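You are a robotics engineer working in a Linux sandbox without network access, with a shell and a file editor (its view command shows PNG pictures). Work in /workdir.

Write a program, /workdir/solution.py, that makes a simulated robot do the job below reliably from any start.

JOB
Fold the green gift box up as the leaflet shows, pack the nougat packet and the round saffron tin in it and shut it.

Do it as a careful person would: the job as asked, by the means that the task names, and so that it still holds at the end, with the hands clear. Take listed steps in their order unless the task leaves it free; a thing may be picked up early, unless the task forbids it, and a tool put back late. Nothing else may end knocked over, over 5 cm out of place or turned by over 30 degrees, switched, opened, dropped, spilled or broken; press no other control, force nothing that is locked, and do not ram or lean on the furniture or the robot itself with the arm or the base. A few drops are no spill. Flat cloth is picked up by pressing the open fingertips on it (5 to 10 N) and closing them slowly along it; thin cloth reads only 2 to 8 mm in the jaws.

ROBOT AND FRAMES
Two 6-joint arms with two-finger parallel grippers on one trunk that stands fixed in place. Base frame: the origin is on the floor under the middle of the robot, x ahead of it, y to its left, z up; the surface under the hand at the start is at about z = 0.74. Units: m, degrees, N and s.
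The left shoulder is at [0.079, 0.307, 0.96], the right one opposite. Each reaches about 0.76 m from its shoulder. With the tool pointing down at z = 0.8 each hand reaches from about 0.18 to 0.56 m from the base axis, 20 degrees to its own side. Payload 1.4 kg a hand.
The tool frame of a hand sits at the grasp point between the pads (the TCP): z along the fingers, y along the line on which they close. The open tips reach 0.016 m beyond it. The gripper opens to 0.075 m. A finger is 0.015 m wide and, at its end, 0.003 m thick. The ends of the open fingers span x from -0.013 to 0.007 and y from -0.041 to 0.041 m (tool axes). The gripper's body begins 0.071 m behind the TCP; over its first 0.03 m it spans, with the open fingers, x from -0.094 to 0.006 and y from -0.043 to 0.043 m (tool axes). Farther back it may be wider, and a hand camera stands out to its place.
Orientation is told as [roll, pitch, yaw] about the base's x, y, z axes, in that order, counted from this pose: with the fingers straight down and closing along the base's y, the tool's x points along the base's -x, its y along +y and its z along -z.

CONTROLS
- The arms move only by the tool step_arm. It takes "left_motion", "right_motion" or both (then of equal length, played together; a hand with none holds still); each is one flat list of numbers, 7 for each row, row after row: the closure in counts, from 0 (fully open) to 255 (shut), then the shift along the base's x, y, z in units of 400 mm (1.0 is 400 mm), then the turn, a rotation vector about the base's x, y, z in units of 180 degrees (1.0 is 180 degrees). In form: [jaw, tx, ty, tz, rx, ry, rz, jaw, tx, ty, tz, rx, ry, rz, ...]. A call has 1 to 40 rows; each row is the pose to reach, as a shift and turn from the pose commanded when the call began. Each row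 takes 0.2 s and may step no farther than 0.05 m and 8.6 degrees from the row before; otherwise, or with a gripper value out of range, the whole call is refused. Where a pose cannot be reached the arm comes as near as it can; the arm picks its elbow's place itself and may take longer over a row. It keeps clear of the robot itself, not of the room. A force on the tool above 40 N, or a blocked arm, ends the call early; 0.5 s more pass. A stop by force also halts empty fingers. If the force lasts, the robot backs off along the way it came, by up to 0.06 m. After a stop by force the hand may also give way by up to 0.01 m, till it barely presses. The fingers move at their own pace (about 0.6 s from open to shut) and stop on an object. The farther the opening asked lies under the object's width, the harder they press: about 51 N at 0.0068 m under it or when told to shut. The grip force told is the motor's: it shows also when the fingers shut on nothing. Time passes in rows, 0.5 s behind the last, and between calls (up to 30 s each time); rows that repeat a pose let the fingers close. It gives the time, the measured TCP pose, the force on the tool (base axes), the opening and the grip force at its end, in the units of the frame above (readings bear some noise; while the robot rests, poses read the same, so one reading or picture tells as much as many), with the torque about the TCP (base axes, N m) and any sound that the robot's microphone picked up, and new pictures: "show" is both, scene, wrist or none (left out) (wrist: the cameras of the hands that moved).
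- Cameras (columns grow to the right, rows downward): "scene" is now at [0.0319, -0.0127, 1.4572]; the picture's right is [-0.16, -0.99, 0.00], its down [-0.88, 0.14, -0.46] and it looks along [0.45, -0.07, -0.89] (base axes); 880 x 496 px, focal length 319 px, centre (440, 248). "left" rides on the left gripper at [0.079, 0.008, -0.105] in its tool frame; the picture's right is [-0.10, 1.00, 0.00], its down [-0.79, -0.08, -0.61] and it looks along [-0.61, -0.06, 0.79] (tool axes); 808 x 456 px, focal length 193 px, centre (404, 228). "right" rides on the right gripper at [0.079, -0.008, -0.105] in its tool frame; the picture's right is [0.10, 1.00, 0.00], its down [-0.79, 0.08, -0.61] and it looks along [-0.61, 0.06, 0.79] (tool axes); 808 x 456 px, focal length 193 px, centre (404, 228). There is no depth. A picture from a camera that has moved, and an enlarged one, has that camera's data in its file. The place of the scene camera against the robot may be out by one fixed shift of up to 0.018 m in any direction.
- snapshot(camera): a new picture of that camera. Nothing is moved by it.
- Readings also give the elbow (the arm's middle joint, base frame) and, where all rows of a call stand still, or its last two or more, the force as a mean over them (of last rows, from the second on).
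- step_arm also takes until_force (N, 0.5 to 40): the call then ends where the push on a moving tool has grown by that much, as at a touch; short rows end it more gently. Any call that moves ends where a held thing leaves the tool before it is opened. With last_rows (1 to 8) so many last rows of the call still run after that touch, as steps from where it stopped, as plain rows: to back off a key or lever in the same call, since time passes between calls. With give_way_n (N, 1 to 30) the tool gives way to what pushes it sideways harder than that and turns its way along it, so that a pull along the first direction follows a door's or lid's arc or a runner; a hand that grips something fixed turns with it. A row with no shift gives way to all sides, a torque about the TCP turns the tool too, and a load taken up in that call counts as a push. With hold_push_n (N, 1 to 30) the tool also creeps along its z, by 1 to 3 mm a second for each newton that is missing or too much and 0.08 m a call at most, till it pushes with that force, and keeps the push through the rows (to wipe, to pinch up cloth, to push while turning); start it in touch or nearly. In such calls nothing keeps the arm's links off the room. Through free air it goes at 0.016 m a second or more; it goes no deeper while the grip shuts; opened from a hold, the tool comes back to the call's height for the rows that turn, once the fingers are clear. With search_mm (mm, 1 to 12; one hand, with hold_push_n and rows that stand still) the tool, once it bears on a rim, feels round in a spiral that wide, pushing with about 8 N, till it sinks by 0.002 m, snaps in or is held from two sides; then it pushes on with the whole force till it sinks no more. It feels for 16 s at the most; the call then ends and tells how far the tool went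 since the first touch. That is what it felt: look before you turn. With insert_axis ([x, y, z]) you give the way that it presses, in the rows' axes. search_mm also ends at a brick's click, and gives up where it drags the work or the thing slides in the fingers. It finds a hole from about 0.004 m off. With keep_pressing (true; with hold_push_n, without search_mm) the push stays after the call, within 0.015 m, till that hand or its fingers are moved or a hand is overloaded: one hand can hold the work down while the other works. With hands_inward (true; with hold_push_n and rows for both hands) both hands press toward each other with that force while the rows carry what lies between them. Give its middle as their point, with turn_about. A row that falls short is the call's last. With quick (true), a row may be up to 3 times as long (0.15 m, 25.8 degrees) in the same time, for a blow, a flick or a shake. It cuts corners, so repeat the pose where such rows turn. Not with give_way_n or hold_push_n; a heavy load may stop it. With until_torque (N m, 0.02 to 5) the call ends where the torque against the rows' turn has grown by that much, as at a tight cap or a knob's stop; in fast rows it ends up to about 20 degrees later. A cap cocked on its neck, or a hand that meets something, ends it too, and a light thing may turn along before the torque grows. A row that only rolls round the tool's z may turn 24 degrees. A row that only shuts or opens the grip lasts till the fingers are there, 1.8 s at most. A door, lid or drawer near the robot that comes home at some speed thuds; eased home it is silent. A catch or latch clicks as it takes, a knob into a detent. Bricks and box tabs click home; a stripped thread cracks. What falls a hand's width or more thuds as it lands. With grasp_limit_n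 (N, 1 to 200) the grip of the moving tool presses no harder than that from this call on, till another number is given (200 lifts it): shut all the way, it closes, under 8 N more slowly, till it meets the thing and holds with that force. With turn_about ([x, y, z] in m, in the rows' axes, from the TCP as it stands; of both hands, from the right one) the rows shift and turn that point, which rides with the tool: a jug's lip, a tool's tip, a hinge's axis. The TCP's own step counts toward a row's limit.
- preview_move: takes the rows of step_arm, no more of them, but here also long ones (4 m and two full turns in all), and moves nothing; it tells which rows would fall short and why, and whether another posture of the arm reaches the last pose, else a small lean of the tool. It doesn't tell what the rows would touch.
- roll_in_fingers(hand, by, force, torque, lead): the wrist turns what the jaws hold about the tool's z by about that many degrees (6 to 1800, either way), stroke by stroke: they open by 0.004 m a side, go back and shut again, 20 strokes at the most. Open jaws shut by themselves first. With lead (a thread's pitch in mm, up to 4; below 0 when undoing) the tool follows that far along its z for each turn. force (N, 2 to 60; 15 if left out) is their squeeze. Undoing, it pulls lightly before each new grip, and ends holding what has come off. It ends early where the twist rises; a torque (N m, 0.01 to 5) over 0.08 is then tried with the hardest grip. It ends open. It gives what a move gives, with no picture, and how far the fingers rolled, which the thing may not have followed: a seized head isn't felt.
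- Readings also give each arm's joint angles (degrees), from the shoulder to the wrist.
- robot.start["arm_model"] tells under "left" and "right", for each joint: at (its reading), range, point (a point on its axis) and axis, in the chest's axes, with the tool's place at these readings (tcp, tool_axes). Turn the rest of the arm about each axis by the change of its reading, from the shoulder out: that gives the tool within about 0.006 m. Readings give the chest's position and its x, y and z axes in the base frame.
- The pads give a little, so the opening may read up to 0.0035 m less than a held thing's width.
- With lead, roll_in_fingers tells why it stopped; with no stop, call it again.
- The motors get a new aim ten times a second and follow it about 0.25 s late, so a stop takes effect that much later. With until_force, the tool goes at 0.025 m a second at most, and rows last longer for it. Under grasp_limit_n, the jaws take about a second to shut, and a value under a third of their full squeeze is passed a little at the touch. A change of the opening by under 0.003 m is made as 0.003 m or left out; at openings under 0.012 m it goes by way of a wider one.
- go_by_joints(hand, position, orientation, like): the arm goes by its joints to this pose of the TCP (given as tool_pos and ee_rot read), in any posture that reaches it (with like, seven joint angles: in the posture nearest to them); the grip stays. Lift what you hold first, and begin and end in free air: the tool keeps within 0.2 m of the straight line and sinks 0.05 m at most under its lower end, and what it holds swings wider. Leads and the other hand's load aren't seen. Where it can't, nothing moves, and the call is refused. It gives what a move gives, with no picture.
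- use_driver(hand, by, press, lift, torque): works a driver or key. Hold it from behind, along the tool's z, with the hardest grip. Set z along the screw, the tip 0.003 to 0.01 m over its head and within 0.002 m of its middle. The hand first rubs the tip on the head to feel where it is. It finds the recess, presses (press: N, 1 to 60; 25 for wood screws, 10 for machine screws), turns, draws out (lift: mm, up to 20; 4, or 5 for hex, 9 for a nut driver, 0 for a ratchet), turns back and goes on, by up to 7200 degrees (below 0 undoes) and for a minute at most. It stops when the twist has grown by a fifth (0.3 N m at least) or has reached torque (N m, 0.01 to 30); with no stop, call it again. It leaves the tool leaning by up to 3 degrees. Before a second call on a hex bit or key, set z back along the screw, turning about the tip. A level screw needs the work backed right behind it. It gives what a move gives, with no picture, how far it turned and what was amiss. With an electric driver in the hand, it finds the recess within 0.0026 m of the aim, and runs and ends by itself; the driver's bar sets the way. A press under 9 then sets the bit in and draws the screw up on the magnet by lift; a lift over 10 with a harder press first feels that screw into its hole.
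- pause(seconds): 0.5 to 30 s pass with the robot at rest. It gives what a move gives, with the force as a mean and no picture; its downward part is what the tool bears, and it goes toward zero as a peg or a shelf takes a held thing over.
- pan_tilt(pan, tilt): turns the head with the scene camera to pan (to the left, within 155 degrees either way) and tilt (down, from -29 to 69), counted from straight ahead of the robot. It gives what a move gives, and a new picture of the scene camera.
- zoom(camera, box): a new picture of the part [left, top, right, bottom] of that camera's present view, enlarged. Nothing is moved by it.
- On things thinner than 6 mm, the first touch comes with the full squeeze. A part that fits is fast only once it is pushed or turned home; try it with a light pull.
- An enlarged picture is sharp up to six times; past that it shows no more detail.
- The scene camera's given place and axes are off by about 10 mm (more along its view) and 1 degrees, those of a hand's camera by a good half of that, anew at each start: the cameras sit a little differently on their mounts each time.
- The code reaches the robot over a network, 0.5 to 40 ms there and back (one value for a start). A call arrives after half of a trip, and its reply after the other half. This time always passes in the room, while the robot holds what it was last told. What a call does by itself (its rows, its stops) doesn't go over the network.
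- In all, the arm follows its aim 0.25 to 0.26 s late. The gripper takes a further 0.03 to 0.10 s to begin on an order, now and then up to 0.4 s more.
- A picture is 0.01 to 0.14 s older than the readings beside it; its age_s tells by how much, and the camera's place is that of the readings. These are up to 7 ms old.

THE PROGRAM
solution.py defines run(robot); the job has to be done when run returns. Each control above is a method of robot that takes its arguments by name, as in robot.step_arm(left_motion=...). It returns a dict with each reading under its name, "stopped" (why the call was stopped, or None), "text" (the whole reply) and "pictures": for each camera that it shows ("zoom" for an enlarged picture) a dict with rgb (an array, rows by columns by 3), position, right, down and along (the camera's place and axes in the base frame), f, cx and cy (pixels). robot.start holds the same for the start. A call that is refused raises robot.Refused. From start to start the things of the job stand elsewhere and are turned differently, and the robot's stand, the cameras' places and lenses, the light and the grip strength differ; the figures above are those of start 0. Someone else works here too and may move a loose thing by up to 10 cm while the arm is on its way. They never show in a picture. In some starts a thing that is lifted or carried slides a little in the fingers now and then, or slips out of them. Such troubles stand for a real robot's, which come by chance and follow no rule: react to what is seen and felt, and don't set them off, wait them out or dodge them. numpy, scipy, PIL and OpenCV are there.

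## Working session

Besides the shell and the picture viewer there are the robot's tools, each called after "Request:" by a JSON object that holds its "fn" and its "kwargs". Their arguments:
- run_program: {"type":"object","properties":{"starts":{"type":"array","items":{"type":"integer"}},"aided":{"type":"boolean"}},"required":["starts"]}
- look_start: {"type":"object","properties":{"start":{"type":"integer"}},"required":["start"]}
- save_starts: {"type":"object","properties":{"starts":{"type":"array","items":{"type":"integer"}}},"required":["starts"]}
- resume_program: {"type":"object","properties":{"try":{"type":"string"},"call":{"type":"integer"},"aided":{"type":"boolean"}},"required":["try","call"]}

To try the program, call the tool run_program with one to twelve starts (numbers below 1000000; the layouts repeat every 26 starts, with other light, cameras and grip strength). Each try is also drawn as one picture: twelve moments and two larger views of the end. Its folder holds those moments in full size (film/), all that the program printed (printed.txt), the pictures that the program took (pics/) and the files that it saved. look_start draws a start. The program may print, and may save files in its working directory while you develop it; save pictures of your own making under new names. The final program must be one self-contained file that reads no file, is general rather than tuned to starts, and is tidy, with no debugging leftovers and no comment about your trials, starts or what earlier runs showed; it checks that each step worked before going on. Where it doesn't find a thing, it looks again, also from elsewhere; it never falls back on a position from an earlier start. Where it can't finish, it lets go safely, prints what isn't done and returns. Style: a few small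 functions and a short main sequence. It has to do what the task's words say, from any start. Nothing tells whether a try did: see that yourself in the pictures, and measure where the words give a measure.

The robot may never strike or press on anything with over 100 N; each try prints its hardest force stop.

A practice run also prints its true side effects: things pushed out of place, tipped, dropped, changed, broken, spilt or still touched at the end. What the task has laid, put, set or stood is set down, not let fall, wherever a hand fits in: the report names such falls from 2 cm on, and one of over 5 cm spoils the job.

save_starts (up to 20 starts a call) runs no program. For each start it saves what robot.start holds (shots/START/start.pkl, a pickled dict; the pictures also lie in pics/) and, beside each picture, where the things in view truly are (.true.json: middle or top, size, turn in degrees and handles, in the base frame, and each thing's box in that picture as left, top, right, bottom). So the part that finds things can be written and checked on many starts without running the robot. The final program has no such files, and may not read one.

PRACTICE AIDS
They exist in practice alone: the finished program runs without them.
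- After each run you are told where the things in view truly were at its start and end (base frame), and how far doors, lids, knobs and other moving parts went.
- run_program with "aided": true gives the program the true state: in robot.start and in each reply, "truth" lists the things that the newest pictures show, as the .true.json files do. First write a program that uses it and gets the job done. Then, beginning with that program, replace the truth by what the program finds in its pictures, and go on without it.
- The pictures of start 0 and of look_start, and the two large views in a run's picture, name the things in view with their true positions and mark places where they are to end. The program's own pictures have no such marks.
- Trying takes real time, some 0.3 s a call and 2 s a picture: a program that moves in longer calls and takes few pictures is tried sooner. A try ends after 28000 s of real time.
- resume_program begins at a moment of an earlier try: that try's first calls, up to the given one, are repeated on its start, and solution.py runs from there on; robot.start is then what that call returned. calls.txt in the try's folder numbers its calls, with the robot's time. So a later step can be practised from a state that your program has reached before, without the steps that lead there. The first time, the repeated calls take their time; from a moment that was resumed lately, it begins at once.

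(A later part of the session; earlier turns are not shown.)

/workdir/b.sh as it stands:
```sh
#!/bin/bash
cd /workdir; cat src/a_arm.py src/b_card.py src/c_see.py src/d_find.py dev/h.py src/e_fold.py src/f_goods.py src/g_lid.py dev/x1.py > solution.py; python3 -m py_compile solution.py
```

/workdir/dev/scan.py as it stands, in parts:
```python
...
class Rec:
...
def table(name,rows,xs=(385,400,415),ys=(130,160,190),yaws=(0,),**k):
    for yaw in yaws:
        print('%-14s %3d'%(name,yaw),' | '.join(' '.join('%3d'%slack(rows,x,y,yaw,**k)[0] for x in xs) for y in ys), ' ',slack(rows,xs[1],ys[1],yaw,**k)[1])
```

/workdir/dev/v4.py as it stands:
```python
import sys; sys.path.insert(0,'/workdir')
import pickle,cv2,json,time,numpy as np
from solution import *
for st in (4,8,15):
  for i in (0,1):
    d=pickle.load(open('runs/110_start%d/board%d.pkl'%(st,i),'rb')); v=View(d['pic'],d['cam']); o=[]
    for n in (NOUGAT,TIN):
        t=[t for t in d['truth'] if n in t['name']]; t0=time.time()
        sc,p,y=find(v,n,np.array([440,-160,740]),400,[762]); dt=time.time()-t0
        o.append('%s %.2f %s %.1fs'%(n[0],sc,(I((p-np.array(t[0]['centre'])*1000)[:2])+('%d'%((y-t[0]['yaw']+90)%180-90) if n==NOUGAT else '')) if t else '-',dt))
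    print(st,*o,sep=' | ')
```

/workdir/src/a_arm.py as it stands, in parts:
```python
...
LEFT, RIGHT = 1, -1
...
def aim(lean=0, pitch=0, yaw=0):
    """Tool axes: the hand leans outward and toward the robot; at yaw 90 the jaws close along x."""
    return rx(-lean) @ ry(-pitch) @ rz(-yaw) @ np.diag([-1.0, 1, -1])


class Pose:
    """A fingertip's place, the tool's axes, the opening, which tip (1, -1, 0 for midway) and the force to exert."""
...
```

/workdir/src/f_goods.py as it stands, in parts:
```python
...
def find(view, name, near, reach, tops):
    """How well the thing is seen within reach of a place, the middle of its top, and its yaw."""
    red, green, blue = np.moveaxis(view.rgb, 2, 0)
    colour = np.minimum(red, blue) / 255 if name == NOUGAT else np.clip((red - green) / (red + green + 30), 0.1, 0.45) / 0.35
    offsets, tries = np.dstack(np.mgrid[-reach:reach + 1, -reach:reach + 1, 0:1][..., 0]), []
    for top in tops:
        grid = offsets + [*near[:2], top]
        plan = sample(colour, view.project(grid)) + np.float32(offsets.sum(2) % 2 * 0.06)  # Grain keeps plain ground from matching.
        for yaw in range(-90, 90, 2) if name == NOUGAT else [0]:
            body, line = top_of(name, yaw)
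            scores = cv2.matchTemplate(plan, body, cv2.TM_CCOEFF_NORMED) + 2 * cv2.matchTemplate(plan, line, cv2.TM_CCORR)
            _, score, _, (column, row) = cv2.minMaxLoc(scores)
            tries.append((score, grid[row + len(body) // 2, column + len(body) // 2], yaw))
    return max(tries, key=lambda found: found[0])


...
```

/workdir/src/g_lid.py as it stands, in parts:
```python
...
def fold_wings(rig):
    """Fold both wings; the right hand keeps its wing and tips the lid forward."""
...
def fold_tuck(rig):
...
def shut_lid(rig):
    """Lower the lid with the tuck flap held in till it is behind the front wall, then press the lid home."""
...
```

Request:
{"fn": "run_program", "kwargs": {"starts": [0,4,8,15], "aided": true}}

```text
start 0: the program ran to its end; ended at 35 s after 14 calls; force stops 0; side effects: none; picture: runs/111_start0/film.png
truly, at the start (base frame, m): green gift box middle [0.345, 0.05, 0.741], turned -90.0 degrees; nougat packet middle [0.385, -0.315, 0.756], turned -75.0 degrees; green gift box inside top [0.349, 0.05, 0.743], turned -90.0 degrees; round saffron tin middle [0.296, -0.338, 0.756], turned -75.0 degrees; sweets board middle [0.339, -0.327, 0.744], turned -75.0 degrees; green gift box left inner wall middle [0.345, 0.238, 0.741], turned to 0.0 degrees (shut 90.0, open 0.0); green gift box left wall top middle [0.345, 0.206, 0.741], turned to 0.0 degrees (shut 90.0, open 0.0); green gift box right inner wall middle [0.345, -0.138, 0.741], turned to 0.0 degrees (shut 90.0, open 0.0); green gift box left outer wall middle [0.345, 0.173, 0.741], turned to -0.0 degrees (shut 90.0, open 0.0); green gift box right wall top middle [0.345, -0.106, 0.741], turned to 0.0 degrees (shut 90.0, open 0.0);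 green gift box left front ear middle [0.26, 0.165, 0.741], turned to -0.0 degrees (shut 90.0, open 0.0); green gift box right outer wall middle [0.345, -0.073, 0.741], turned to -0.0 degrees (shut 90.0, open 0.0); green gift box left back ear middle [0.43, 0.165, 0.741], turned to 0.0 degrees (shut 90.0, open 0.0); green gift box right back ear middle [0.43, -0.065, 0.741], turned to 0.0 degrees (shut 90.0, open 0.0); green gift box right front ear middle [0.26, -0.065, 0.741], turned to -0.0 degrees (shut 90.0, open 0.0); green gift box right lid wing middle [0.516, -0.054, 0.741], turned to 0.0 degrees (shut 90.0, open 0.0)
truly, at the end (base frame, m): green gift box middle [0.345, 0.05, 0.741], turned -90.0 degrees; nougat packet middle [0.385, -0.315, 0.756], turned -75.0 degrees; green gift box inside top [0.349, 0.05, 0.743], turned -90.0 degrees; round saffron tin middle [0.296, -0.338, 0.756], turned -75.0 degrees; green gift box left inner wall middle [0.345, 0.238, 0.741], turned to 0.0 degrees (shut 90.0, open 0.0); green gift box right outer wall middle [0.345, -0.073, 0.741], turned to -0.0 degrees (shut 90.0, open 0.0); green gift box right wall top middle [0.345, -0.106, 0.741], turned to 0.0 degrees (shut 90.0, open 0.0); green gift box right front ear middle [0.26, -0.065, 0.741], turned to -0.0 degrees (shut 90.0, open 0.0); green gift box right back ear middle [0.43, -0.065, 0.741], turned to 0.0 degrees (shut 90.0, open 0.0); green gift box left wall top middle [0.345, 0.206, 0.741], turned to 0.0 degrees (shut 90.0, open 0.0); green gift box front wall middle [0.259, 0.05, 0.741], turned to 0.0 degrees (shut 90.0, open 0.0); green gift box right inner wall middle [0.345, -0.138, 0.741], turned to 0.0 degrees (shut 90.0, open 0.0); green gift box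 back wall middle [0.431, 0.05, 0.741], turned to -0.0 degrees (shut 90.0, open 0.0); green gift box left outer wall middle [0.345, 0.173, 0.741], turned to -0.0 degrees (shut 90.0, open 0.0); green gift box right lid wing middle [0.516, -0.054, 0.741], turned to 0.0 degrees (shut 90.0, open 0.0); green gift box left back ear middle [0.43, 0.165, 0.741], turned to 0.0 degrees (shut 90.0, open 0.0)
truly, parts that move: green gift box left inner wall turns from 90 (shut) to 0 (open) degrees: 0 at the start, 0 to 0 on the way, 0 at the end; green gift box left wall top turns from 90 (shut) to 0 (open) degrees: 0 at the start, 0 to 0 on the way, 0 at the end; green gift box right inner wall turns from 90 (shut) to 0 (open) degrees: 0 at the start, 0 to 0 on the way, 0 at the end; green gift box left outer wall turns from 90 (shut) to 0 (open) degrees: -0 at the start, -0 to -0 on the way, -0 at the end; green gift box right wall top turns from 90 (shut) to 0 (open) degrees: 0 at the start, 0 to 0 on the way, 0 at the end; green gift box left front ear turns from 90 (shut) to 0 (open) degrees: -0 at the start, -0 to -0 on the way, -0 at the end; green gift box right outer wall turns from 90 (shut) to 0 (open) degrees: -0 at the start, -0 to -0 on the way, -0 at the end; green gift box left back ear turns from 90 (shut) to 0 (open) degrees: 0 at the start, 0 to 0 on the way, 0 at the end
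FAILED setup: the saffron tin is not to be seen ['setup:1179', 'clear_of_board:986']

start 4: the program ran to its end; ended at 588 s after 228 calls; force stops 0; side effects: gift box right inner is still touched; picture: runs/111_start4/film.png
truly, at the start (base frame, m): green gift box middle [0.295, 0.1, 0.741], turned -90.0 degrees; nougat packet middle [0.39, -0.328, 0.756], turned -135.0 degrees; green gift box inside top [0.299, 0.1, 0.743], turned -90.0 degrees; round saffron tin middle [0.325, -0.262, 0.756], turned -135.0 degrees; green gift box front wall middle [0.209, 0.1, 0.741], turned to 0.0 degrees (shut 90.0, open 0.0); green gift box right outer wall middle [0.295, -0.023, 0.741], turned to -0.0 degrees (shut 90.0, open 0.0); green gift box right front ear middle [0.21, -0.015, 0.741], turned to -0.0 degrees (shut 90.0, open 0.0); green gift box back wall middle [0.381, 0.1, 0.741], turned to -0.0 degrees (shut 90.0, open 0.0); green gift box right wall top middle [0.295, -0.056, 0.741], turned to 0.0 degrees (shut 90.0, open 0.0); green gift box left front ear middle [0.21, 0.215, 0.741], turned to -0.0 degrees (shut 90.0, open 0.0); green gift box left outer wall middle [0.295, 0.223, 0.741], turned to -0.0 degrees (shut 90.0, open 0.0); green gift box right back ear middle [0.38, -0.015, 0.741], turned to 0.0 degrees (shut 90.0, open 0.0); green gift box right inner wall middle [0.295, -0.088, 0.741], turned to 0.0 degrees (shut 90.0, open 0.0); green gift box left back ear middle [0.38, 0.215, 0.741], turned to 0.0 degrees (shut 90.0, open 0.0); green gift box left wall top middle [0.295, 0.256, 0.741], turned to 0.0 degrees (shut 90.0, open 0.0); green gift box lid middle [0.466, 0.1, 0.741], turned to -0.0 degrees (shut 90.0,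 open 0.0)
truly, at the end (base frame, m): green gift box middle [0.381, 0.127, 0.741], turned -89.0 degrees; nougat packet middle [0.39, -0.328, 0.756], turned -135.0 degrees; green gift box inside top [0.385, 0.127, 0.743], turned -89.0 degrees; round saffron tin middle [0.325, -0.262, 0.756], turned -135.0 degrees; green gift box right wall top middle [0.382, 0.039, 0.801], turned to 86.1 degrees (shut 90.0, open 0.0); green gift box right inner wall middle [0.382, 0.071, 0.796], turned to 13.0 degrees (shut 90.0, open 0.0); green gift box right outer wall middle [0.382, 0.035, 0.771], turned to 91.3 degrees (shut 90.0, open 0.0); green gift box right front ear middle [0.347, 0.047, 0.771], turned to 113.6 degrees (shut 90.0, open 0.0); green gift box right back ear middle [0.417, 0.044, 0.772], turned to 104.8 degrees (shut 90.0, open 0.0); green gift box front wall middle [0.322, 0.126, 0.771], turned to 86.4 degrees (shut 90.0, open 0.0); green gift box right lid wing middle [0.469, 0.025, 0.85], turned to -4.0 degrees (shut 90.0, open 0.0); green gift box back wall middle [0.44, 0.128, 0.771], turned to 84.9 degrees (shut 90.0, open 0.0); green gift box lid middle [0.465, 0.129, 0.85], turned to -19.5 degrees (shut 90.0, open 0.0); green gift box left front ear middle [0.345, 0.22, 0.771], turned to 81.4 degrees (shut 90.0, open 0.0); green gift box left back ear middle [0.413, 0.221, 0.772], turned to 82.4 degrees (shut 90.0, open 0.0); green gift box tuck flap middle [0.499, 0.129, 0.923], turned to -0.9 degrees (shut 90.0, open 0.0)
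truly, parts that move: green gift box front wall turns from 90 (shut) to 0 (open) degrees: 0 at the start, 0 to 159.6 on the way, 86.4 at the end; green gift box right outer wall turns from 90 (shut) to 0 (open) degrees: -0 at the start, -1.1 to 92.9 on the way, 91.3 at the end; green gift box right front ear turns from 90 (shut) to 0 (open) degrees: -0 at the start, -73.6 to 153.8 on the way, 113.6 at the end; green gift box back wall turns from 90 (shut) to 0 (open) degrees: -0 at the start, -0 to 162.2 on the way, 84.9 at the end; green gift box right wall top turns from 90 (shut) to 0 (open) degrees: 0 at the start, 0 to 86.1 on the way, 86.1 at the end; green gift box left front ear turns from 90 (shut) to 0 (open) degrees: -0 at the start, -73.6 to 156.3 on the way, 81.4 at the end; green gift box left outer wall turns from 90 (shut) to 0 (open) degrees: -0 at the start, -3.4 to 0.3 on the way, 0 at the end; green gift box right back ear turns from 90 (shut) to 0 (open) degrees: 0 at the start, -77.8 to 156 on the way, 104.8 at the end
FAILED right: the tabs of the right wall did not click ['right:1173']

start 8: the program ran to its end; ended at 341 s after 132 calls; force stops 0; side effects: gift box is still touched; gift box front is still touched; picture: runs/111_start8/film.png
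truly, at the start (base frame, m): green gift box middle [0.445, 0.2, 0.741], turned -90.0 degrees; nougat packet middle [0.455, -0.159, 0.756], turned -31.0 degrees; green gift box inside top [0.449, 0.2, 0.743], turned -90.0 degrees; round saffron tin middle [0.407, -0.238, 0.756], turned -31.0 degrees; green gift box front wall middle [0.359, 0.2, 0.741], turned to 0.0 degrees (shut 90.0, open 0.0); green gift box left front ear middle [0.36, 0.315, 0.741], turned to -0.0 degrees (shut 90.0, open 0.0); green gift box left outer wall middle [0.445, 0.323, 0.741], turned to -0.0 degrees (shut 90.0, open 0.0); green gift box left wall top middle [0.445, 0.356, 0.741], turned to 0.0 degrees (shut 90.0, open 0.0); green gift box right front ear middle [0.36, 0.085, 0.741], turned to -0.0 degrees (shut 90.0, open 0.0); green gift box back wall middle [0.531, 0.2, 0.741], turned to -0.0 degrees (shut 90.0, open 0.0); green gift box left inner wall middle [0.445, 0.388, 0.741], turned to 0.0 degrees (shut 90.0, open 0.0); green gift box left back ear middle [0.53, 0.315, 0.741], turned to 0.0 degrees (shut 90.0, open 0.0); green gift box right outer wall middle [0.445, 0.077, 0.741], turned to -0.0 degrees (shut 90.0, open 0.0); green gift box right wall top middle [0.445, 0.044, 0.741], turned to 0.0 degrees (shut 90.0, open 0.0); green gift box right back ear middle [0.53, 0.085, 0.741], turned to 0.0 degrees (shut 90.0, open 0.0); green gift box right inner wall middle [0.445, 0.012, 0.741], turned to 0.0 degrees (shut 90.0, open 0.0)
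truly, at the end (base frame, m): green gift box middle [0.412, 0.15, 0.741], turned -85.0 degrees; nougat packet middle [0.455, -0.159, 0.756], turned -31.0 degrees; green gift box inside top [0.416, 0.151, 0.743], turned -85.0 degrees; round saffron tin middle [0.407, -0.238, 0.756], turned -31.0 degrees; green gift box front wall middle [0.355, 0.146, 0.771], turned to 87.5 degrees (shut 90.0, open 0.0); green gift box left outer wall middle [0.402, 0.273, 0.741], turned to 0.0 degrees (shut 90.0, open 0.0); green gift box left front ear middle [0.33, 0.253, 0.769], turned to -40.7 degrees (shut 90.0, open 0.0); green gift box back wall middle [0.497, 0.157, 0.75], turned to 16.8 degrees (shut 90.0, open 0.0); green gift box left wall top middle [0.4, 0.306, 0.742], turned to 0.6 degrees (shut 90.0, open 0.0); green gift box left back ear middle [0.484, 0.269, 0.759], turned to 23.0 degrees (shut 90.0, open 0.0); green gift box left inner wall middle [0.397, 0.338, 0.742], turned to -0.0 degrees (shut 90.0, open 0.0); green gift box right front ear middle [0.347, 0.036, 0.769], turned to -40.7 degrees (shut 90.0, open 0.0); green gift box right outer wall middle [0.422, 0.028, 0.742], turned to 0.0 degrees (shut 90.0, open 0.0); green gift box right back ear middle [0.505, 0.042, 0.75], turned to 0.1 degrees (shut 90.0, open 0.0); green gift box lid middle [0.577, 0.164, 0.775], turned to -0.0 degrees (shut 90.0, open 0.0); green gift box left lid wing middle [0.57, 0.267, 0.775], turned to 1.3 degrees (shut 90.0, open 0.0)
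truly, parts that move: green gift box front wall turns from 90 (shut) to 0 (open) degrees: 0 at the start, 0 to 161.2 on the way, 87.5 at the end; green gift box left front ear turns from 90 (shut) to 0 (open) degrees: -0 at the start, -78.4 to -0 on the way, -40.7 at the end; green gift box left outer wall turns from 90 (shut) to 0 (open) degrees: -0 at the start, -0 to 0.3 on the way, 0 at the end; green gift box left wall top turns from 90 (shut) to 0 (open) degrees: 0 at the start, 0 to 0.7 on the way, 0.6 at the end; green gift box right front ear turns from 90 (shut) to 0 (open) degrees: -0 at the start, -78.4 to 45.6 on the way, -40.7 at the end; green gift box back wall turns from 90 (shut) to 0 (open) degrees: -0 at the start, -0 to 47.7 on the way, 16.8 at the end; green gift box left inner wall turns from 90 (shut) to 0 (open) degrees: 0 at the start, 0 to 0 on the way, -0 at the end; green gift box left back ear turns from 90 (shut) to 0 (open) degrees: 0 at the start, 0 to 44.8 on the way, 23 at the end
FAILED back: the right hand cannot reach [180. 155.  42.] ['back:1165', 'crease_back:778', 'move:246', 'plan:193']

start 15: the program ran to its end; ended at 300 s after 117 calls; force stops 0; side effects: gift box is still touched; gift box front is still touched; picture: runs/111_start15/film.png
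truly, at the start (base frame, m): green gift box middle [0.445, 0.15, 0.741], turned -90.0 degrees; nougat packet middle [0.539, -0.248, 0.756], turned 72.0 degrees; green gift box inside top [0.449, 0.15, 0.743], turned -90.0 degrees; round saffron tin middle [0.627, -0.277, 0.756], turned 72.0 degrees; green gift box left front ear middle [0.36, 0.265, 0.741], turned to -0.0 degrees (shut 90.0, open 0.0); green gift box left inner wall middle [0.445, 0.338, 0.741], turned to 0.0 degrees (shut 90.0, open 0.0); green gift box left wall top middle [0.445, 0.306, 0.741], turned to 0.0 degrees (shut 90.0, open 0.0); green gift box left outer wall middle [0.445, 0.273, 0.741], turned to -0.0 degrees (shut 90.0, open 0.0); green gift box front wall middle [0.359, 0.15, 0.741], turned to 0.0 degrees (shut 90.0, open 0.0); green gift box left back ear middle [0.53, 0.265, 0.741], turned to 0.0 degrees (shut 90.0, open 0.0); sweets board middle [0.584, -0.263, 0.744], turned 72.0 degrees
truly, at the end (base frame, m): green gift box middle [0.393, 0.133, 0.741], turned -87.0 degrees; nougat packet middle [0.539, -0.248, 0.756], turned 72.0 degrees; green gift box inside top [0.397, 0.133, 0.743], turned -87.0 degrees; round saffron tin middle [0.627, -0.277, 0.756], turned 72.0 degrees; green gift box front wall middle [0.335, 0.13, 0.771], turned to 85.3 degrees (shut 90.0, open 0.0); green gift box left outer wall middle [0.388, 0.256, 0.742], turned to 0.0 degrees (shut 90.0, open 0.0); green gift box left front ear middle [0.314, 0.238, 0.768], turned to -40.5 degrees (shut 90.0, open 0.0); green gift box back wall middle [0.478, 0.137, 0.75], turned to 16.8 degrees (shut 90.0, open 0.0); green gift box left wall top middle [0.386, 0.288, 0.742], turned to 0.7 degrees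 (shut 90.0, open 0.0); green gift box left back ear middle [0.469, 0.249, 0.759], turned to 23.0 degrees (shut 90.0, open 0.0); green gift box left inner wall middle [0.385, 0.321, 0.742], turned to -0.0 degrees (shut 90.0, open 0.0); green gift box right front ear middle [0.324, 0.021, 0.768], turned to -40.5 degrees (shut 90.0, open 0.0); green gift box right outer wall middle [0.399, 0.01, 0.742], turned to 0.0 degrees (shut 90.0, open 0.0); green gift box right back ear middle [0.482, 0.022, 0.75], turned to 0.0 degrees (shut 90.0, open 0.0); green gift box lid middle [0.559, 0.14, 0.774], turned to -0.0 degrees (shut 90.0, open 0.0); green gift box left lid wing middle [0.555, 0.244, 0.775], turned to 1.3 degrees (shut 90.0, open 0.0)
truly, parts that move: green gift box left front ear turns from 90 (shut) to 0 (open) degrees: -0 at the start, -78.2 to -0 on the way, -40.5 at the end; green gift box left inner wall turns from 90 (shut) to 0 (open) degrees: 0 at the start, 0 to 0 on the way, -0 at the end; green gift box left wall top turns from 90 (shut) to 0 (open) degrees: 0 at the start, 0 to 0.7 on the way, 0.7 at the end; green gift box left outer wall turns from 90 (shut) to 0 (open) degrees: -0 at the start, -0 to 0.2 on the way, 0 at the end; green gift box front wall turns from 90 (shut) to 0 (open) degrees: 0 at the start, 0 to 161.1 on the way, 85.3 at the end; green gift box left back ear turns from 90 (shut) to 0 (open) degrees: 0 at the start, 0 to 45.2 on the way, 23 at the end; green gift box right inner wall turns from 90 (shut) to 0 (open) degrees: 0 at the start, 0 to 0 on the way, -0 at the end; green gift box right wall top turns from 90 (shut) to 0 (open) degrees: 0 at the start, 0 to 1 on the way, 1 at the end
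FAILED back: the right hand cannot reach [180. 140.  12.] ['back:1165', 'crease_back:778', 'move:246', 'plan:202']
```

```bash
cd /workdir; cat runs/111_start0/log.txt | tail -5 | cut -c1-200; echo; cat runs/111_start4/log.txt | cut -c1-200
```

```text
res [0.1 0.2 0.2 0.2 0.3 0.3] 0.4 3
S10 nou 1.32 (387,-325,762) -76 true-seen (-2,10,3) -75.0 0
S12 saf 0.67 (295,-349,762) 0 true-seen (1,11,3) -75.0 0
S14 saf 0.68 (295,-349,762) 0 true-seen (1,11,3) -75.0 0
FAILED setup: the saffron tin is not to be seen ['setup:1179', 'clear_of_board:986']

L2 find_blank n109 moved(-80,-35)0 box(5,5,0)-0 | 
L3 calibrate n106 moved(2,-2)0 box(3,8,0)-0 | 
L8 calibrate n109 moved(0,0)0 box(3,8,0)-0 | 
cal left [-0.1 -0.8  0.7  2.1  0.3 -1.4] [ 3.  -4.7 -3.3] [ 0.5 -0.3  0.2]
cal right [0. 0. 0. 0. 0. 0.] [0. 0. 0.] [0. 0. 0.]
res [0.1 0.5 0.2 0.3 0.3 0.4] 0.6 3
S10 nou 1.28 (387,-336,762) 46 true-seen (3,8,3) -135.0 0
S12 saf 1.64 (320,-269,762) 0 true-seen (5,7,3) -135.0 0
y 130.0
L18 slide n332 moved(-34,-19)-3 box(8,1,0)-1 | 
L23 slide n345 moved(-18,-12)-3 box(9,1,0)0 | 
L28 slide n346 moved(-12,-8)-4 box(8,1,0)-0 | 
L33 slide n348 moved(-9,-5)-4 box(9,1,0)-0 | 
L34 calibrate n346 moved(0,0)0 box(8,1,0)-0 | 
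L61 calibrate n346 moved(0,0)-0 box(9,1,0)-0 | 
cal left [-1.8 -0.5  1.   1.3 -0.2 -1.6] [ 2.7 -4.6 -5.2] [ 0.6 -0.   0.2]
cal right [ 1.1 -0.8  1.4 -2.3 -0.9  1.6] [2.3 4.2 0.7] [ 0.5  0.5 -0. ]
res [1.3 1.3 1.2 0.9 0.8 1.2] 3.5 24
L62 setup n344 moved(0,0)0 box(6,-9,0)-1 | 
== setup 62 242s
L64 front_ear n312 moved(0,0)0 box(6,-9,0)-1 | l(-7,-1,0) w60
T68 pry up Rfe=9 box(6,-9,0)-1 | l(-7,0,0) w60 r(-1,-4,-6) w71
T70 pry top Rfe=31 box(6,-9,0)-1 | l(-7,0,0) w60 r(-2,6,-12) w71
L72 pry n264 moved(0,0)-0 Rfe=10 box(5,-9,0)-1 | l(-7,0,0) w60 r(-4,3,-1) w40
T76 lift_by_ear  Rfe=44 box(5,-9,0)-1 | l(-8,0,0) w60 r(-2,0,1) w2
T78 lift_by_ear  FW=47 box(5,-9,0)-1 | l(-7,0,0) w60 r(-1,-1,2) w2
L82 lift_by_ear n286 moved(0,0)-0 FW=21 Rfe=23 box(5,-9,0)-1 | l(-7,0,0) w60 r(0,0,-1) w30
== front_ear 84 317s
L86 crease_front n311 moved(0,0)0 box(5,-9,0)-1 | l(-6,2,-1) w70
T89 crease_front  FW=42 box(5,-9,0)-2 | l(-5,1,0) w70 r(2,2,0) w0
T91 crease_front  FW=98 box(5,-9,1)-1 | l(-5,2,-1) w70 r(0,-3,4) w0
T93 crease_front  FW=160 Lfe=-74 Rfe=-74 box(8,-9,0)-0 | l(-5,2,-1) w70 r(8,2,-5) w0
L98 crease_front n335 moved(3,0)1 FW=89 Lfe=-38 Rfe=-38 box(5,-9,1)-1 | 
== front 98 375s
L103 slide n346 moved(-9,3)-2 box(5,-9,1)-1 | 
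L108 slide n341 moved(-6,2)-2 box(4,-9,1)-1 | 
L110 back_ear n279 moved(0,0)-0 box(4,-9,0)-1 | r(-8,5,1) w56
T114 pry up Lbe=9 box(4,-9,0)-1 | l(-2,-3,-9) w71 r(-8,4,1) w56
T116 pry top Lbe=33 box(4,-9,0)-1 | l(-3,5,-12) w70 r(-9,4,1) w56
L118 pry n282 moved(0,0)-0 Lbe=13 box(4,-9,0)-1 | l(-2,-1,-1) w40 r(-9,4,1) w56
T122 lift_by_ear  Lbe=45 box(4,-9,0)-1 | l(1,0,-1) w2 r(-9,5,0) w56
T124 lift_by_ear  BW=46 box(3,-9,0)-1 | l(1,2,1) w2 r(-9,4,0) w56
L128 lift_by_ear n263 moved(-1,0)1 BW=17 Lbe=23 box(5,-8,0)-1 | l(-1,1,-3) w30 r(-9,4,0) w56
== back_ear 130 470s
L132 back n282 moved(0,0)-0 FW=86 box(5,-9,0)-2 | l(-7,1,-3) w0
T136 crease_back  BW=88 LID=8 Rwg=-3 box(4,-10,0)-2 | l(-8,1,-3) w0 r(-2,-1,-7) w2
L139 crease_back n235 moved(-11,1)1 Lbe=5 Low=-3 Rwg=-18 box(4,-9,2)-2 tilt 1 | l(-3,0,-2) w0 r(-6,1,-4) w2
T141 crease_back  BW=135 Lbe=-0 Low=-0 box(4,-9,1)-1 | l(-2,-1,-1) w0 r(-7,1,-6) w2
T143 crease_back  BW=149 LID=-22 Lbe=-30 Rbe=-29 Rwg=-14 box(2,-12,0)-2 | l(1,-1,2) w0 r(1,2,0) w2
T148 crease_back  BW=162 Lbe=-78 Rbe=-78 Rwg=-4 box(2,-12,0)-2 | l(-2,0,-5) w0 r(-1,-1,1) w60
L152 crease_back n326 moved(-5,0)2 Lbe=-43 box(4,-8,0)-1 | 
== back 152 587s
L154 ears n256 moved(1,1)0 BW=94 LID=-20 Rbe=-43 box(5,-9,0)-1 | r(-7,3,1) w52
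T158 fold_ear  BW=82 Lbe=158 box(4,-9,0)-1 | l(5,-2,3) w0 r(-8,3,1) w52
L161 fold_ear n241 moved(-1,0)0 Lbe=82 box(5,-9,0)-2 | l(1,0,-1) w0 r(-8,3,1) w52
T165 fold_ear  FW=81 Lfe=156 box(5,-9,0)-2 | l(-8,-3,0) w0 r(-8,3,1) w52
L168 fold_ear n243 moved(0,0)0 Lfe=82 box(5,-9,0)-2 | l(2,1,0) w0 r(-8,3,1) w52
L172 ears n251 moved(0,1)0 box(5,-9,0)-2 | l(-6,1,1) w52
T176 fold_ear  BW=74 Rbe=156 box(5,-9,0)-2 | l(-6,2,1) w52 r(8,-3,8) w0
L179 fold_ear n231 moved(0,0)-0 Rbe=81 box(5,-9,0)-2 | l(-6,2,1) w52 r(0,-1,0) w0
T183 fold_ear  Rfe=154 box(5,-9,0)-2 | l(-5,1,1) w52 r(-6,-2,1) w0
L186 fold_ear n207 moved(0,0)-0 FW=78 Rfe=80 box(5,-9,0)-2 | l(-6,1,1) w52 r(1,-1,0) w0
== ears 186 746s
T190 square  BW=92 Rbe=90 box(5,-9,0)-2 | l(-6,2,1) w52 r(-1,-1,2) w3
T197 square  BW=85 FW=92 Rbe=81 Rfe=90 box(5,-8,0)-1 | l(-6,2,1) w52 r(-3,0,4) w3
L202 right n250 moved(1,0)1 FW=87 Rfe=80 box(5,-8,0)-1 | l(-6,2,1) w52
T206 pry up Riw=4 Row=4 Rtp=5 box(5,-8,0)-1 | l(-6,2,1) w52 r(-2,-4,-1) w70
T208 pry top Riw=16 Row=-0 Rtp=49 box(5,-8,0)-1 | l(-6,2,1) w52 r(-2,-9,0) w70
L210 pry n247 moved(0,0)0 Riw=1 Rtp=19 box(5,-9,0)-1 | l(-6,2,1) w52 r(-3,0,-1) w0
T214 roll_side  FW=84 Rbe=89 Rfe=89 Row=89 box(5,-9,0)-1 | l(-6,2,1) w52 r(1,0,0) w0
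T217 roll_side  Rbe=118 Rfe=110 Riw=8 Row=93 Rtp=42 box(5,-9,0)-1 | l(-6,2,1) w52 r(2,-6,20) w55
T219 roll_side  Rbe=122 Rfe=116 Rtp=81 box(6,-9,0)-1 | l(-7,3,1) w52 r(5,-8,38) w23
T222 roll_side  Rbe=106 box(6,-9,0)-1 | l(-6,2,1) w52 r(10,-13,48) w0
FAILED right: the tabs of the right wall did not click ['right:1173']
```

```bash
cd /workdir && cat dev/m.py dev/crop.py; ls runs/111_start4/pics | tail -22 | grep png; ls runs/111_start0/pics | grep png; tail -25 runs/111_start4/calls.txt | cut -c1-100
```

```text
import sys,glob
from PIL import Image, ImageDraw
# usage: m.py out cols width files...
out,cols,w=sys.argv[1],int(sys.argv[2]),int(sys.argv[3]); fs=sys.argv[4:]
h=int(w*496/880); rows=(len(fs)+cols-1)//cols
W=Image.new('RGB',(cols*w,rows*h),'white')
for k,f in enumerate(fs):
    im=Image.open(f).convert('RGB'); s=min(w/im.width,h/im.height)
    im=im.resize((int(im.width*s),int(im.height*s)),Image.LANCZOS)
    d=ImageDraw.Draw(im); n=f.split('/')[-1][:-4]; d.rectangle([0,0,7*len(n),12],fill='black'); d.text((2,0),n,fill='yellow')
    W.paste(im,((k%cols)*w,(k//cols)*h))
W.save(out)
import sys
from PIL import Image, ImageDraw
# crop.py out cols scale l t r b files...
out,cols,k=sys.argv[1],int(sys.argv[2]),float(sys.argv[3]); box=list(map(int,sys.argv[4:8])); fs=sys.argv[8:]
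w,h=int((box[2]-box[0])*k),int((box[3]-box[1])*k); W=Image.new('RGB',(cols*w,-(-len(fs)//cols)*h))
for i,f in enumerate(fs):
    im=Image.open(f).convert('RGB').crop(box).resize((w,h),Image.LANCZOS).point(lambda v:255*(v/255)**0.7); ImageDraw.Draw(im).text((2,0),f.split('/')[-1][:-4],fill='yellow'); W.paste(im,(i%cols*w,i//cols*h))
W.save(out)
225_zoom.png
229_right.png
237_right.png
242_zoom.png
246_right.png
249_right.png
251_zoom.png
255_right.png
258_right.png
260_right.png
264_right.png
000_left.png
000_right.png
000_scene.png
002_scene.png
003_zoom.png
004_left.png
006_left.png
008_left.png
011_zoom.png
013_zoom.png
016_zoom.png
019_zoom.png
204 541.9 s step_arm
205 543.8 s step_arm
206 543.9 s snapshot
207 546.4 s step_arm
208 546.4 s snapshot
209 550.7 s step_arm
210 550.7 s zoom
211 552.6 s step_arm
212 555.7 s step_arm
213 559.6 s step_arm
214 559.6 s snapshot
215 563.4 s step_arm
216 568.3 s step_arm
217 568.3 s snapshot
218 571.0 s step_arm
219 571.1 s snapshot
220 573.4 s step_arm
221 575.5 s step_arm
222 575.5 s snapshot
223 577.0 s step_arm
224 580.5 s step_arm
225 583.7 s step_arm
226 585.2 s step_arm
227 586.7 s step_arm
228 588.2 s step_arm
```

```bash
cd /workdir && P=runs/111_start4/pics; python3 dev/m.py /tmp/b.png 3 560 $P/251_zoom.png $P/255_right.png $P/258_right.png $P/260_right.png $P/264_right.png runs/111_start0/pics/016_zoom.png
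```

```text
(no output)
```

View /tmp/b.png

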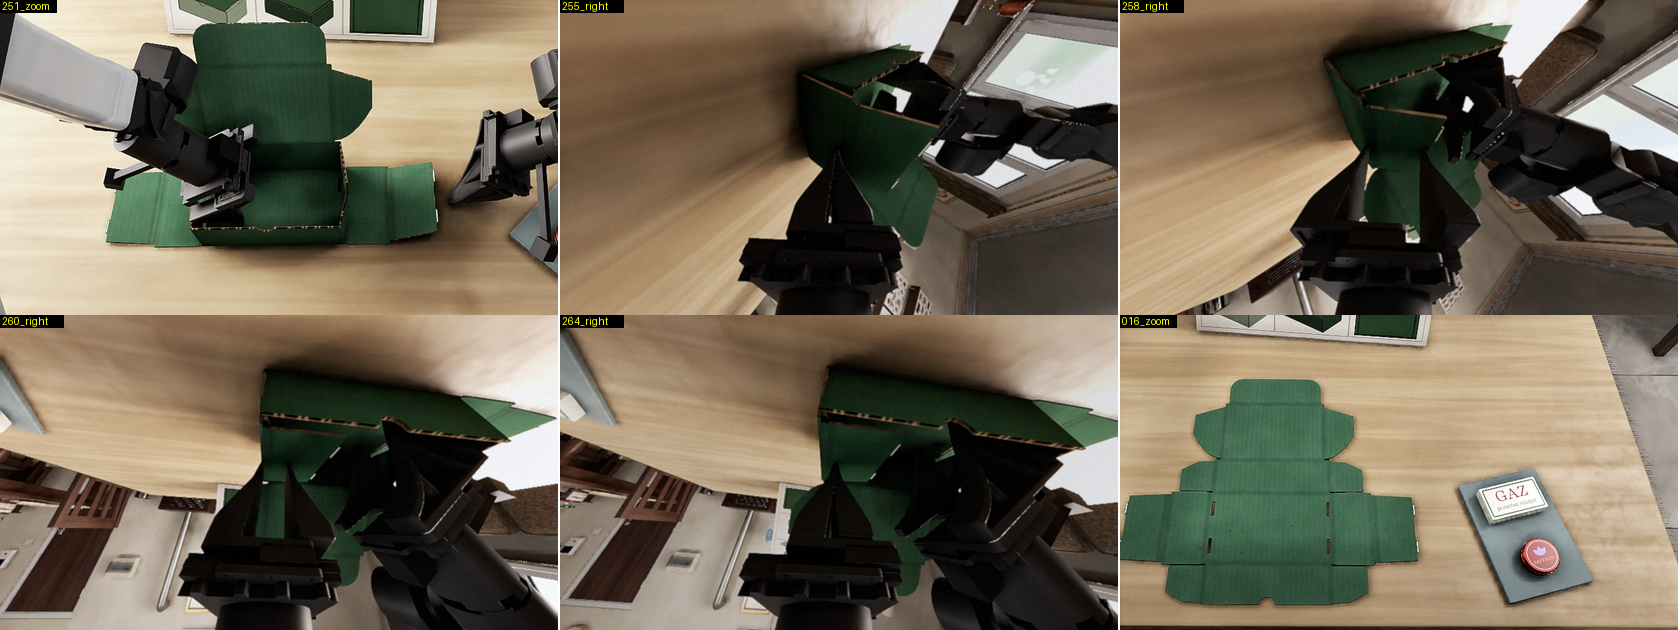

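```bash
cd /workdir && cat dev/scan.py; python3 - <<'E'
import cv2,numpy as np
im=cv2.imread('/workdir/runs/111_start0/pics/016_zoom.png')[...,::-1].astype(float); r,g=im[...,0],im[...,1]; h=(r-g)/(r+g+30)
print((h[378,620:700:2]*100).round().astype(int)); print((h[100:480:30,760]*100).round())
E
cat runs/111_start8/log.txt | tail -n +7 | cut -c1-150 | head -24
```

```text
"""slack of each step over box places: record(f) gives the waypoints of f(rig) in the box frame"""
import sys; sys.path.insert(0,'/workdir'); sys.path.insert(0,'/workdir/dev')
import numpy as np, pickle, solution as S, col
from solution import *
PARK=Pose([-30, 260, 190], aim(20, 10, 20))
class Rec:
    def expect(s,*a,**k): pass
    def in_room(s,*a): return PARK
    def __init__(s): s.poses={LEFT:PARK,RIGHT:PARK}; s.rows=[]; s.reply={'text':'click'}; s.origin=np.array([385,130,740.]); s.yaw=0
    def at(s,side): return s.poses[side]
    def tip(s,side): return s.poses[side].p
    def width(s,side): return 4
    def set_box(s,*a): pass
    def move(s,paths,**k):
        paths={a:p if isinstance(p,list) else [p] for a,p in paths.items()}
        f=sys._getframe(1); tag='%s:%d'%(f.f_code.co_name,f.f_lineno)
        for i in range(len(next(iter(paths.values())))):
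            for a in paths: s.poses[a]=paths[a][i]
            s.rows.append((tag,list(paths),dict(s.poses)))
S.T=lambda *a,**k:None; S.look=lambda *a,**k:None
def record(f,**poses):
    r=Rec(); r.poses.update({dict(l=LEFT,r=RIGHT)[k]:v for k,v in poses.items()}); f(r); return r.rows
R=col.RIG
def slack(rows,x,y,yaw=0,lr=True):
    R.origin=np.array([x,y,740.]); R.yaw=yaw; q={s:EASY_POSTURE for s in NAME}; sp={}; worst=(99,''); 
    for n,(tag,sides,poses) in enumerate(rows):
        for s in (NAME if n==0 else sides):
            a=R.arms[s]; qq=a.inverse(*R.tool(s,poses[s]),q[s])
            if qq is None: return -99,'%s out %s'%(NAME[s][0],tag)
            q[s]=qq; qf=qq+a.forward(qq)[2][:3].T@R.frame(s)@poses[s].force/STIFFNESS
            m=np.degrees(np.abs(a.limits-qq[:,None]).min(1)); inside=np.degrees(np.minimum(qf-a.limits[:,0],a.limits[:,1]-qf)); m=np.minimum(m,inside); m[2]=min(m[2],167-np.degrees(qq[2]))
            c,r=sp[s]=a.spheres(qf)
            worst=min(worst,(3*m.min(),'%sJ%d %s'%(NAME[s][0],m.argmin()+1,tag)),((np.linalg.norm(np.maximum(c[:,[0,2]]-[160,875],0),axis=1)-r).min()+8,'%strunk %s'%(NAME[s][0],tag)))
            j=a.forward(qq)[3]; worst=min(worst,(REACH-np.linalg.norm(j[3]-j[1]),'%sreach %s'%(NAME[s][0],tag)))
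        if lr: worst=min(worst,((np.linalg.norm(sp[1][0][:,None]-sp[-1][0],axis=2)-sp[1][1][:,None]-sp[-1][1]).min(),'LR '+tag))
    return worst
j=R.arms[1].forward(EASY_POSTURE)[3]; REACH=np.linalg.norm(j[2]-j[1])+np.linalg.norm(j[3]-j[2])
def table(name,rows,xs=(385,400,415),ys=(130,160,190),yaws=(0,),**k):
    for yaw in yaws:
        print('%-14s %3d'%(name,yaw),' | '.join(' '.join('%3d'%slack(rows,x,y,yaw,**k)[0] for x in xs) for y in ys), ' ',slack(rows,xs[1],ys[1],yaw,**k)[1])
[-5 -5 -5 -6 -3 25 20 38 40 45 25  2 23 23 23 23 22 22 19 17 13 10  9 13
 17 19 17 17 17 16 16 15 15 15  7 14 23  0 -5 -5]
[4. 6. 5. 5. 5. 4. 5. 5. 5. 5. 5. 7. 7.]
S10 nou 1.28 (444,-164,762) -32 true-seen (11,5,3) -31.0 0
S12 saf 1.40 (394,-244,762) 0 true-seen (13,6,3) -31.0 0
y 153.00932131001878
L18 slide n347 moved(4,13)2 box(11,0,0)0 | 
L23 slide n341 moved(-3,0)2 box(12,1,1)1 | 
L24 calibrate n347 moved(0,0)-0 box(12,1,1)1 | 
L51 calibrate n347 moved(0,0)0 box(12,1,1)1 | 
cal left [-1.1 -0.1  0.6  2.1 -0.1  1.8] [-1.2  2.1 14.6] [-0.2 -0.1 -0.1]
cal right [ 0.4 -0.1  0.9  0.8  0.6 -0.6] [ 13.4   0.9 -10.1] [ 0.9  0.  -0.1]
res [1.  1.1 1.1 0.6 0.8 1.1] 3.6 24
L52 setup n349 moved(0,0)0 box(10,-3,1)-1 | 
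== setup 52 190s
L54 front_ear n311 moved(0,0)-0 box(10,-3,0)-1 | l(-9,0,0) w60
T58 pry up box(10,-3,0)-1 | l(-9,0,0) w60 r(-1,-2,-11) w71
T60 pry top Rfe=26 box(9,-3,0)-1 | l(-9,0,0) w60 r(-3,9,-15) w71
L62 pry n260 moved(-1,0)-0 Rfe=8 box(10,-3,0)-0 | l(-8,0,0) w60 r(-3,3,-1) w40
T66 lift_by_ear  Rfe=44 box(10,-3,0)-1 | l(-9,0,0) w60 r(-3,0,-1) w2
T68 lift_by_ear  FW=47 box(10,-3,0)-0 | l(-9,0,0) w60 r(-4,1,0) w2
L72 lift_by_ear n285 moved(0,0)-0 FW=21 Rfe=23 box(10,-3,0)-0 | l(-9,0,0) w60 r(1,0,-2) w30
== front_ear 74 275s
L76 crease_front n306 moved(0,0)0 box(10,-3,0)-0 | l(-6,4,-1) w70
T79 crease_front  FW=41 box(10,-3,0)-0 | l(-6,3,-2) w70 r(-1,0,0) w0
T81 crease_front  FW=99 box(10,-3,1)-0 | l(-5,4,-1) w70 r(-1,-6,5) w0
T83 crease_front  FW=161 Lfe=-78 Rfe=-78 box(15,-3,0)2 | l(-4,3,-1) w70 r(11,0,-6) w0
```

```bash
cd /workdir && sed -i 's#0.1, 0.45) / 0.35#0.08, 0.22) / 0.16#' src/f_goods.py && ./b.sh && python3 dev/v4.py && cat > dev/t1.py <<'E'
from scan import *
S.slide=lambda *a,**k:None; S.draw_to=lambda *a,**k:None
def rec(f,**k):
    r=Rec(); r.y=130; r.poses.update(k.get('poses',{})); f(r); return r.rows
HL=Pose([4,42,3],aim(36,2,90),52,force=[0,0,-16])
for f,k in ((front_ear,{}),(front,dict(poses={LEFT:Pose([0,55,23],aim(25,2,90),60)})),(back_ear,{}),(back,{}),(ears,{}),(right,dict(poses={LEFT:HL}))):
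    table(f.__name__,rec(f,**k),xs=(370,385,400,415),yaws=(-4,0,4))
for f in (left,): table(f.__name__,rec(f),xs=(370,385,400,415),ys=(50,75,100),yaws=(-4,0,4))
def lid(A): fold_wings(A); fold_tuck(A); shut_lid(A)
table('lid',rec(lid),xs=(370,385,400,415),ys=(50,75,100),yaws=(-4,0,4))
E
cd dev && python3 t1.py
```

```text
4 | n 1.06 (-2,-7)1 1.2s | s 1.40 (-4,-7) 0.1s
4 | n 1.28 (-2,-8)1 1.1s | s 1.67 (-4,-7) 0.1s
8 | n 1.33 (-12,-5)-1 1.1s | s 1.42 (-13,-7) 0.1s
8 | n 1.56 (-11,-6)-1 1.1s | s 1.76 (-13,-7) 0.1s
15 | n 0.77 (154,9)18 1.1s | s 0.55 (73,404) 0.1s
15 | n 0.79 (-50,-170)-86 1.1s | s 0.53 (44,-190) 0.1s
front_ear       -4 -28 -24  -9   5 | -28 -24  -9   5 | -28 -24  -9   5   rtrunk lift_by_ear:752
front_ear        0 -27 -12   2  17 | -27 -12   2  17 | -27 -12   2  17   rtrunk lift_by_ear:752
front_ear        4 -13   1  16  31 | -13   1  16  31 | -13   1  16  27   rtrunk lift_by_ear:752
front           -4  -3  11  26  29 |  -3  11  26  28 |  -3  11  26  27   rtrunk crease_front:831
front            0   5  19  30  30 |   5  19  28  28 |   5  19  28  27   rtrunk crease_front:831
front            4   9  23  31  31 |   9  23  29  29 |   9  23  28  28   rtrunk crease_front:831
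back_ear        -4  54  43  29  14 |  45  34  20   6 |  36  24  10 -99   lreach lift_by_ear:752
back_ear         0  60  60  47  32 |  52  51  37  23 |  43  40  26  12   lJ4 press:680
back_ear         4  66  66  66  51 |  58  58  48  37 |  48  38  28  17   lJ4 press:680
back            -4   4  12  13 -99 |   9  17  17   2 |  11  15  18   5   rJ4 crease_back:796
back             0  19  28  17   2 |  22  24   9 -99 |  22  15   0 -99   rreach crease_back:778
back             4  21   7 -99 -99 |  14 -99 -99 -99 |   4 -99 -99 -99   r out crease_back:778
ears            -4  21  13 -99 -99 |   8 -99 -99 -99 | -99 -99 -99 -99   l out fold_ear:864
ears             0  16  26  19   6 |  13  20   4 -99 |   9 -99 -99 -99   lreach fold_ear:864
ears             4  10  19  29  14 |  10  19  21   6 |   7  16   9 -99   lJ3 fold_ear:866
right           -4  11  25  25  17 |  12  19   8 -99 |   7 -99 -99 -99   rreach square:883
right            0  15  27  22  11 |  16  12   2 -99 |   1 -99 -99 -99   rreach square:883
right            4  20  26  15   4 |  16   6 -99 -99 | -99 -99 -99 -99   rreach square:883
left            -4  13  27  32  32 |  12  26  31  31 |  10  24  30  30   ltrunk click_side:924
left             0   9  23  31  30 |   7  21  31  32 |   6  20  30  31   ltrunk click_side:924
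left             4   5  19  29  28 |   4  18  31  31 |   2  16  30  31   ltrunk click_side:924
lid             -4  21  28  28  24 |  19  24  15 -99 |  14   6 -99 -99   lJ4 fold_wings:1094
lid              0  24  24  24  24 |  28  28  28  27 |  35  29  22  14   rJ5 flatten_wing:1073
lid              4  21  21  20  20 |  24  24  24  24 |  28  28  27  27   rJ5 flatten_wing:1073
```

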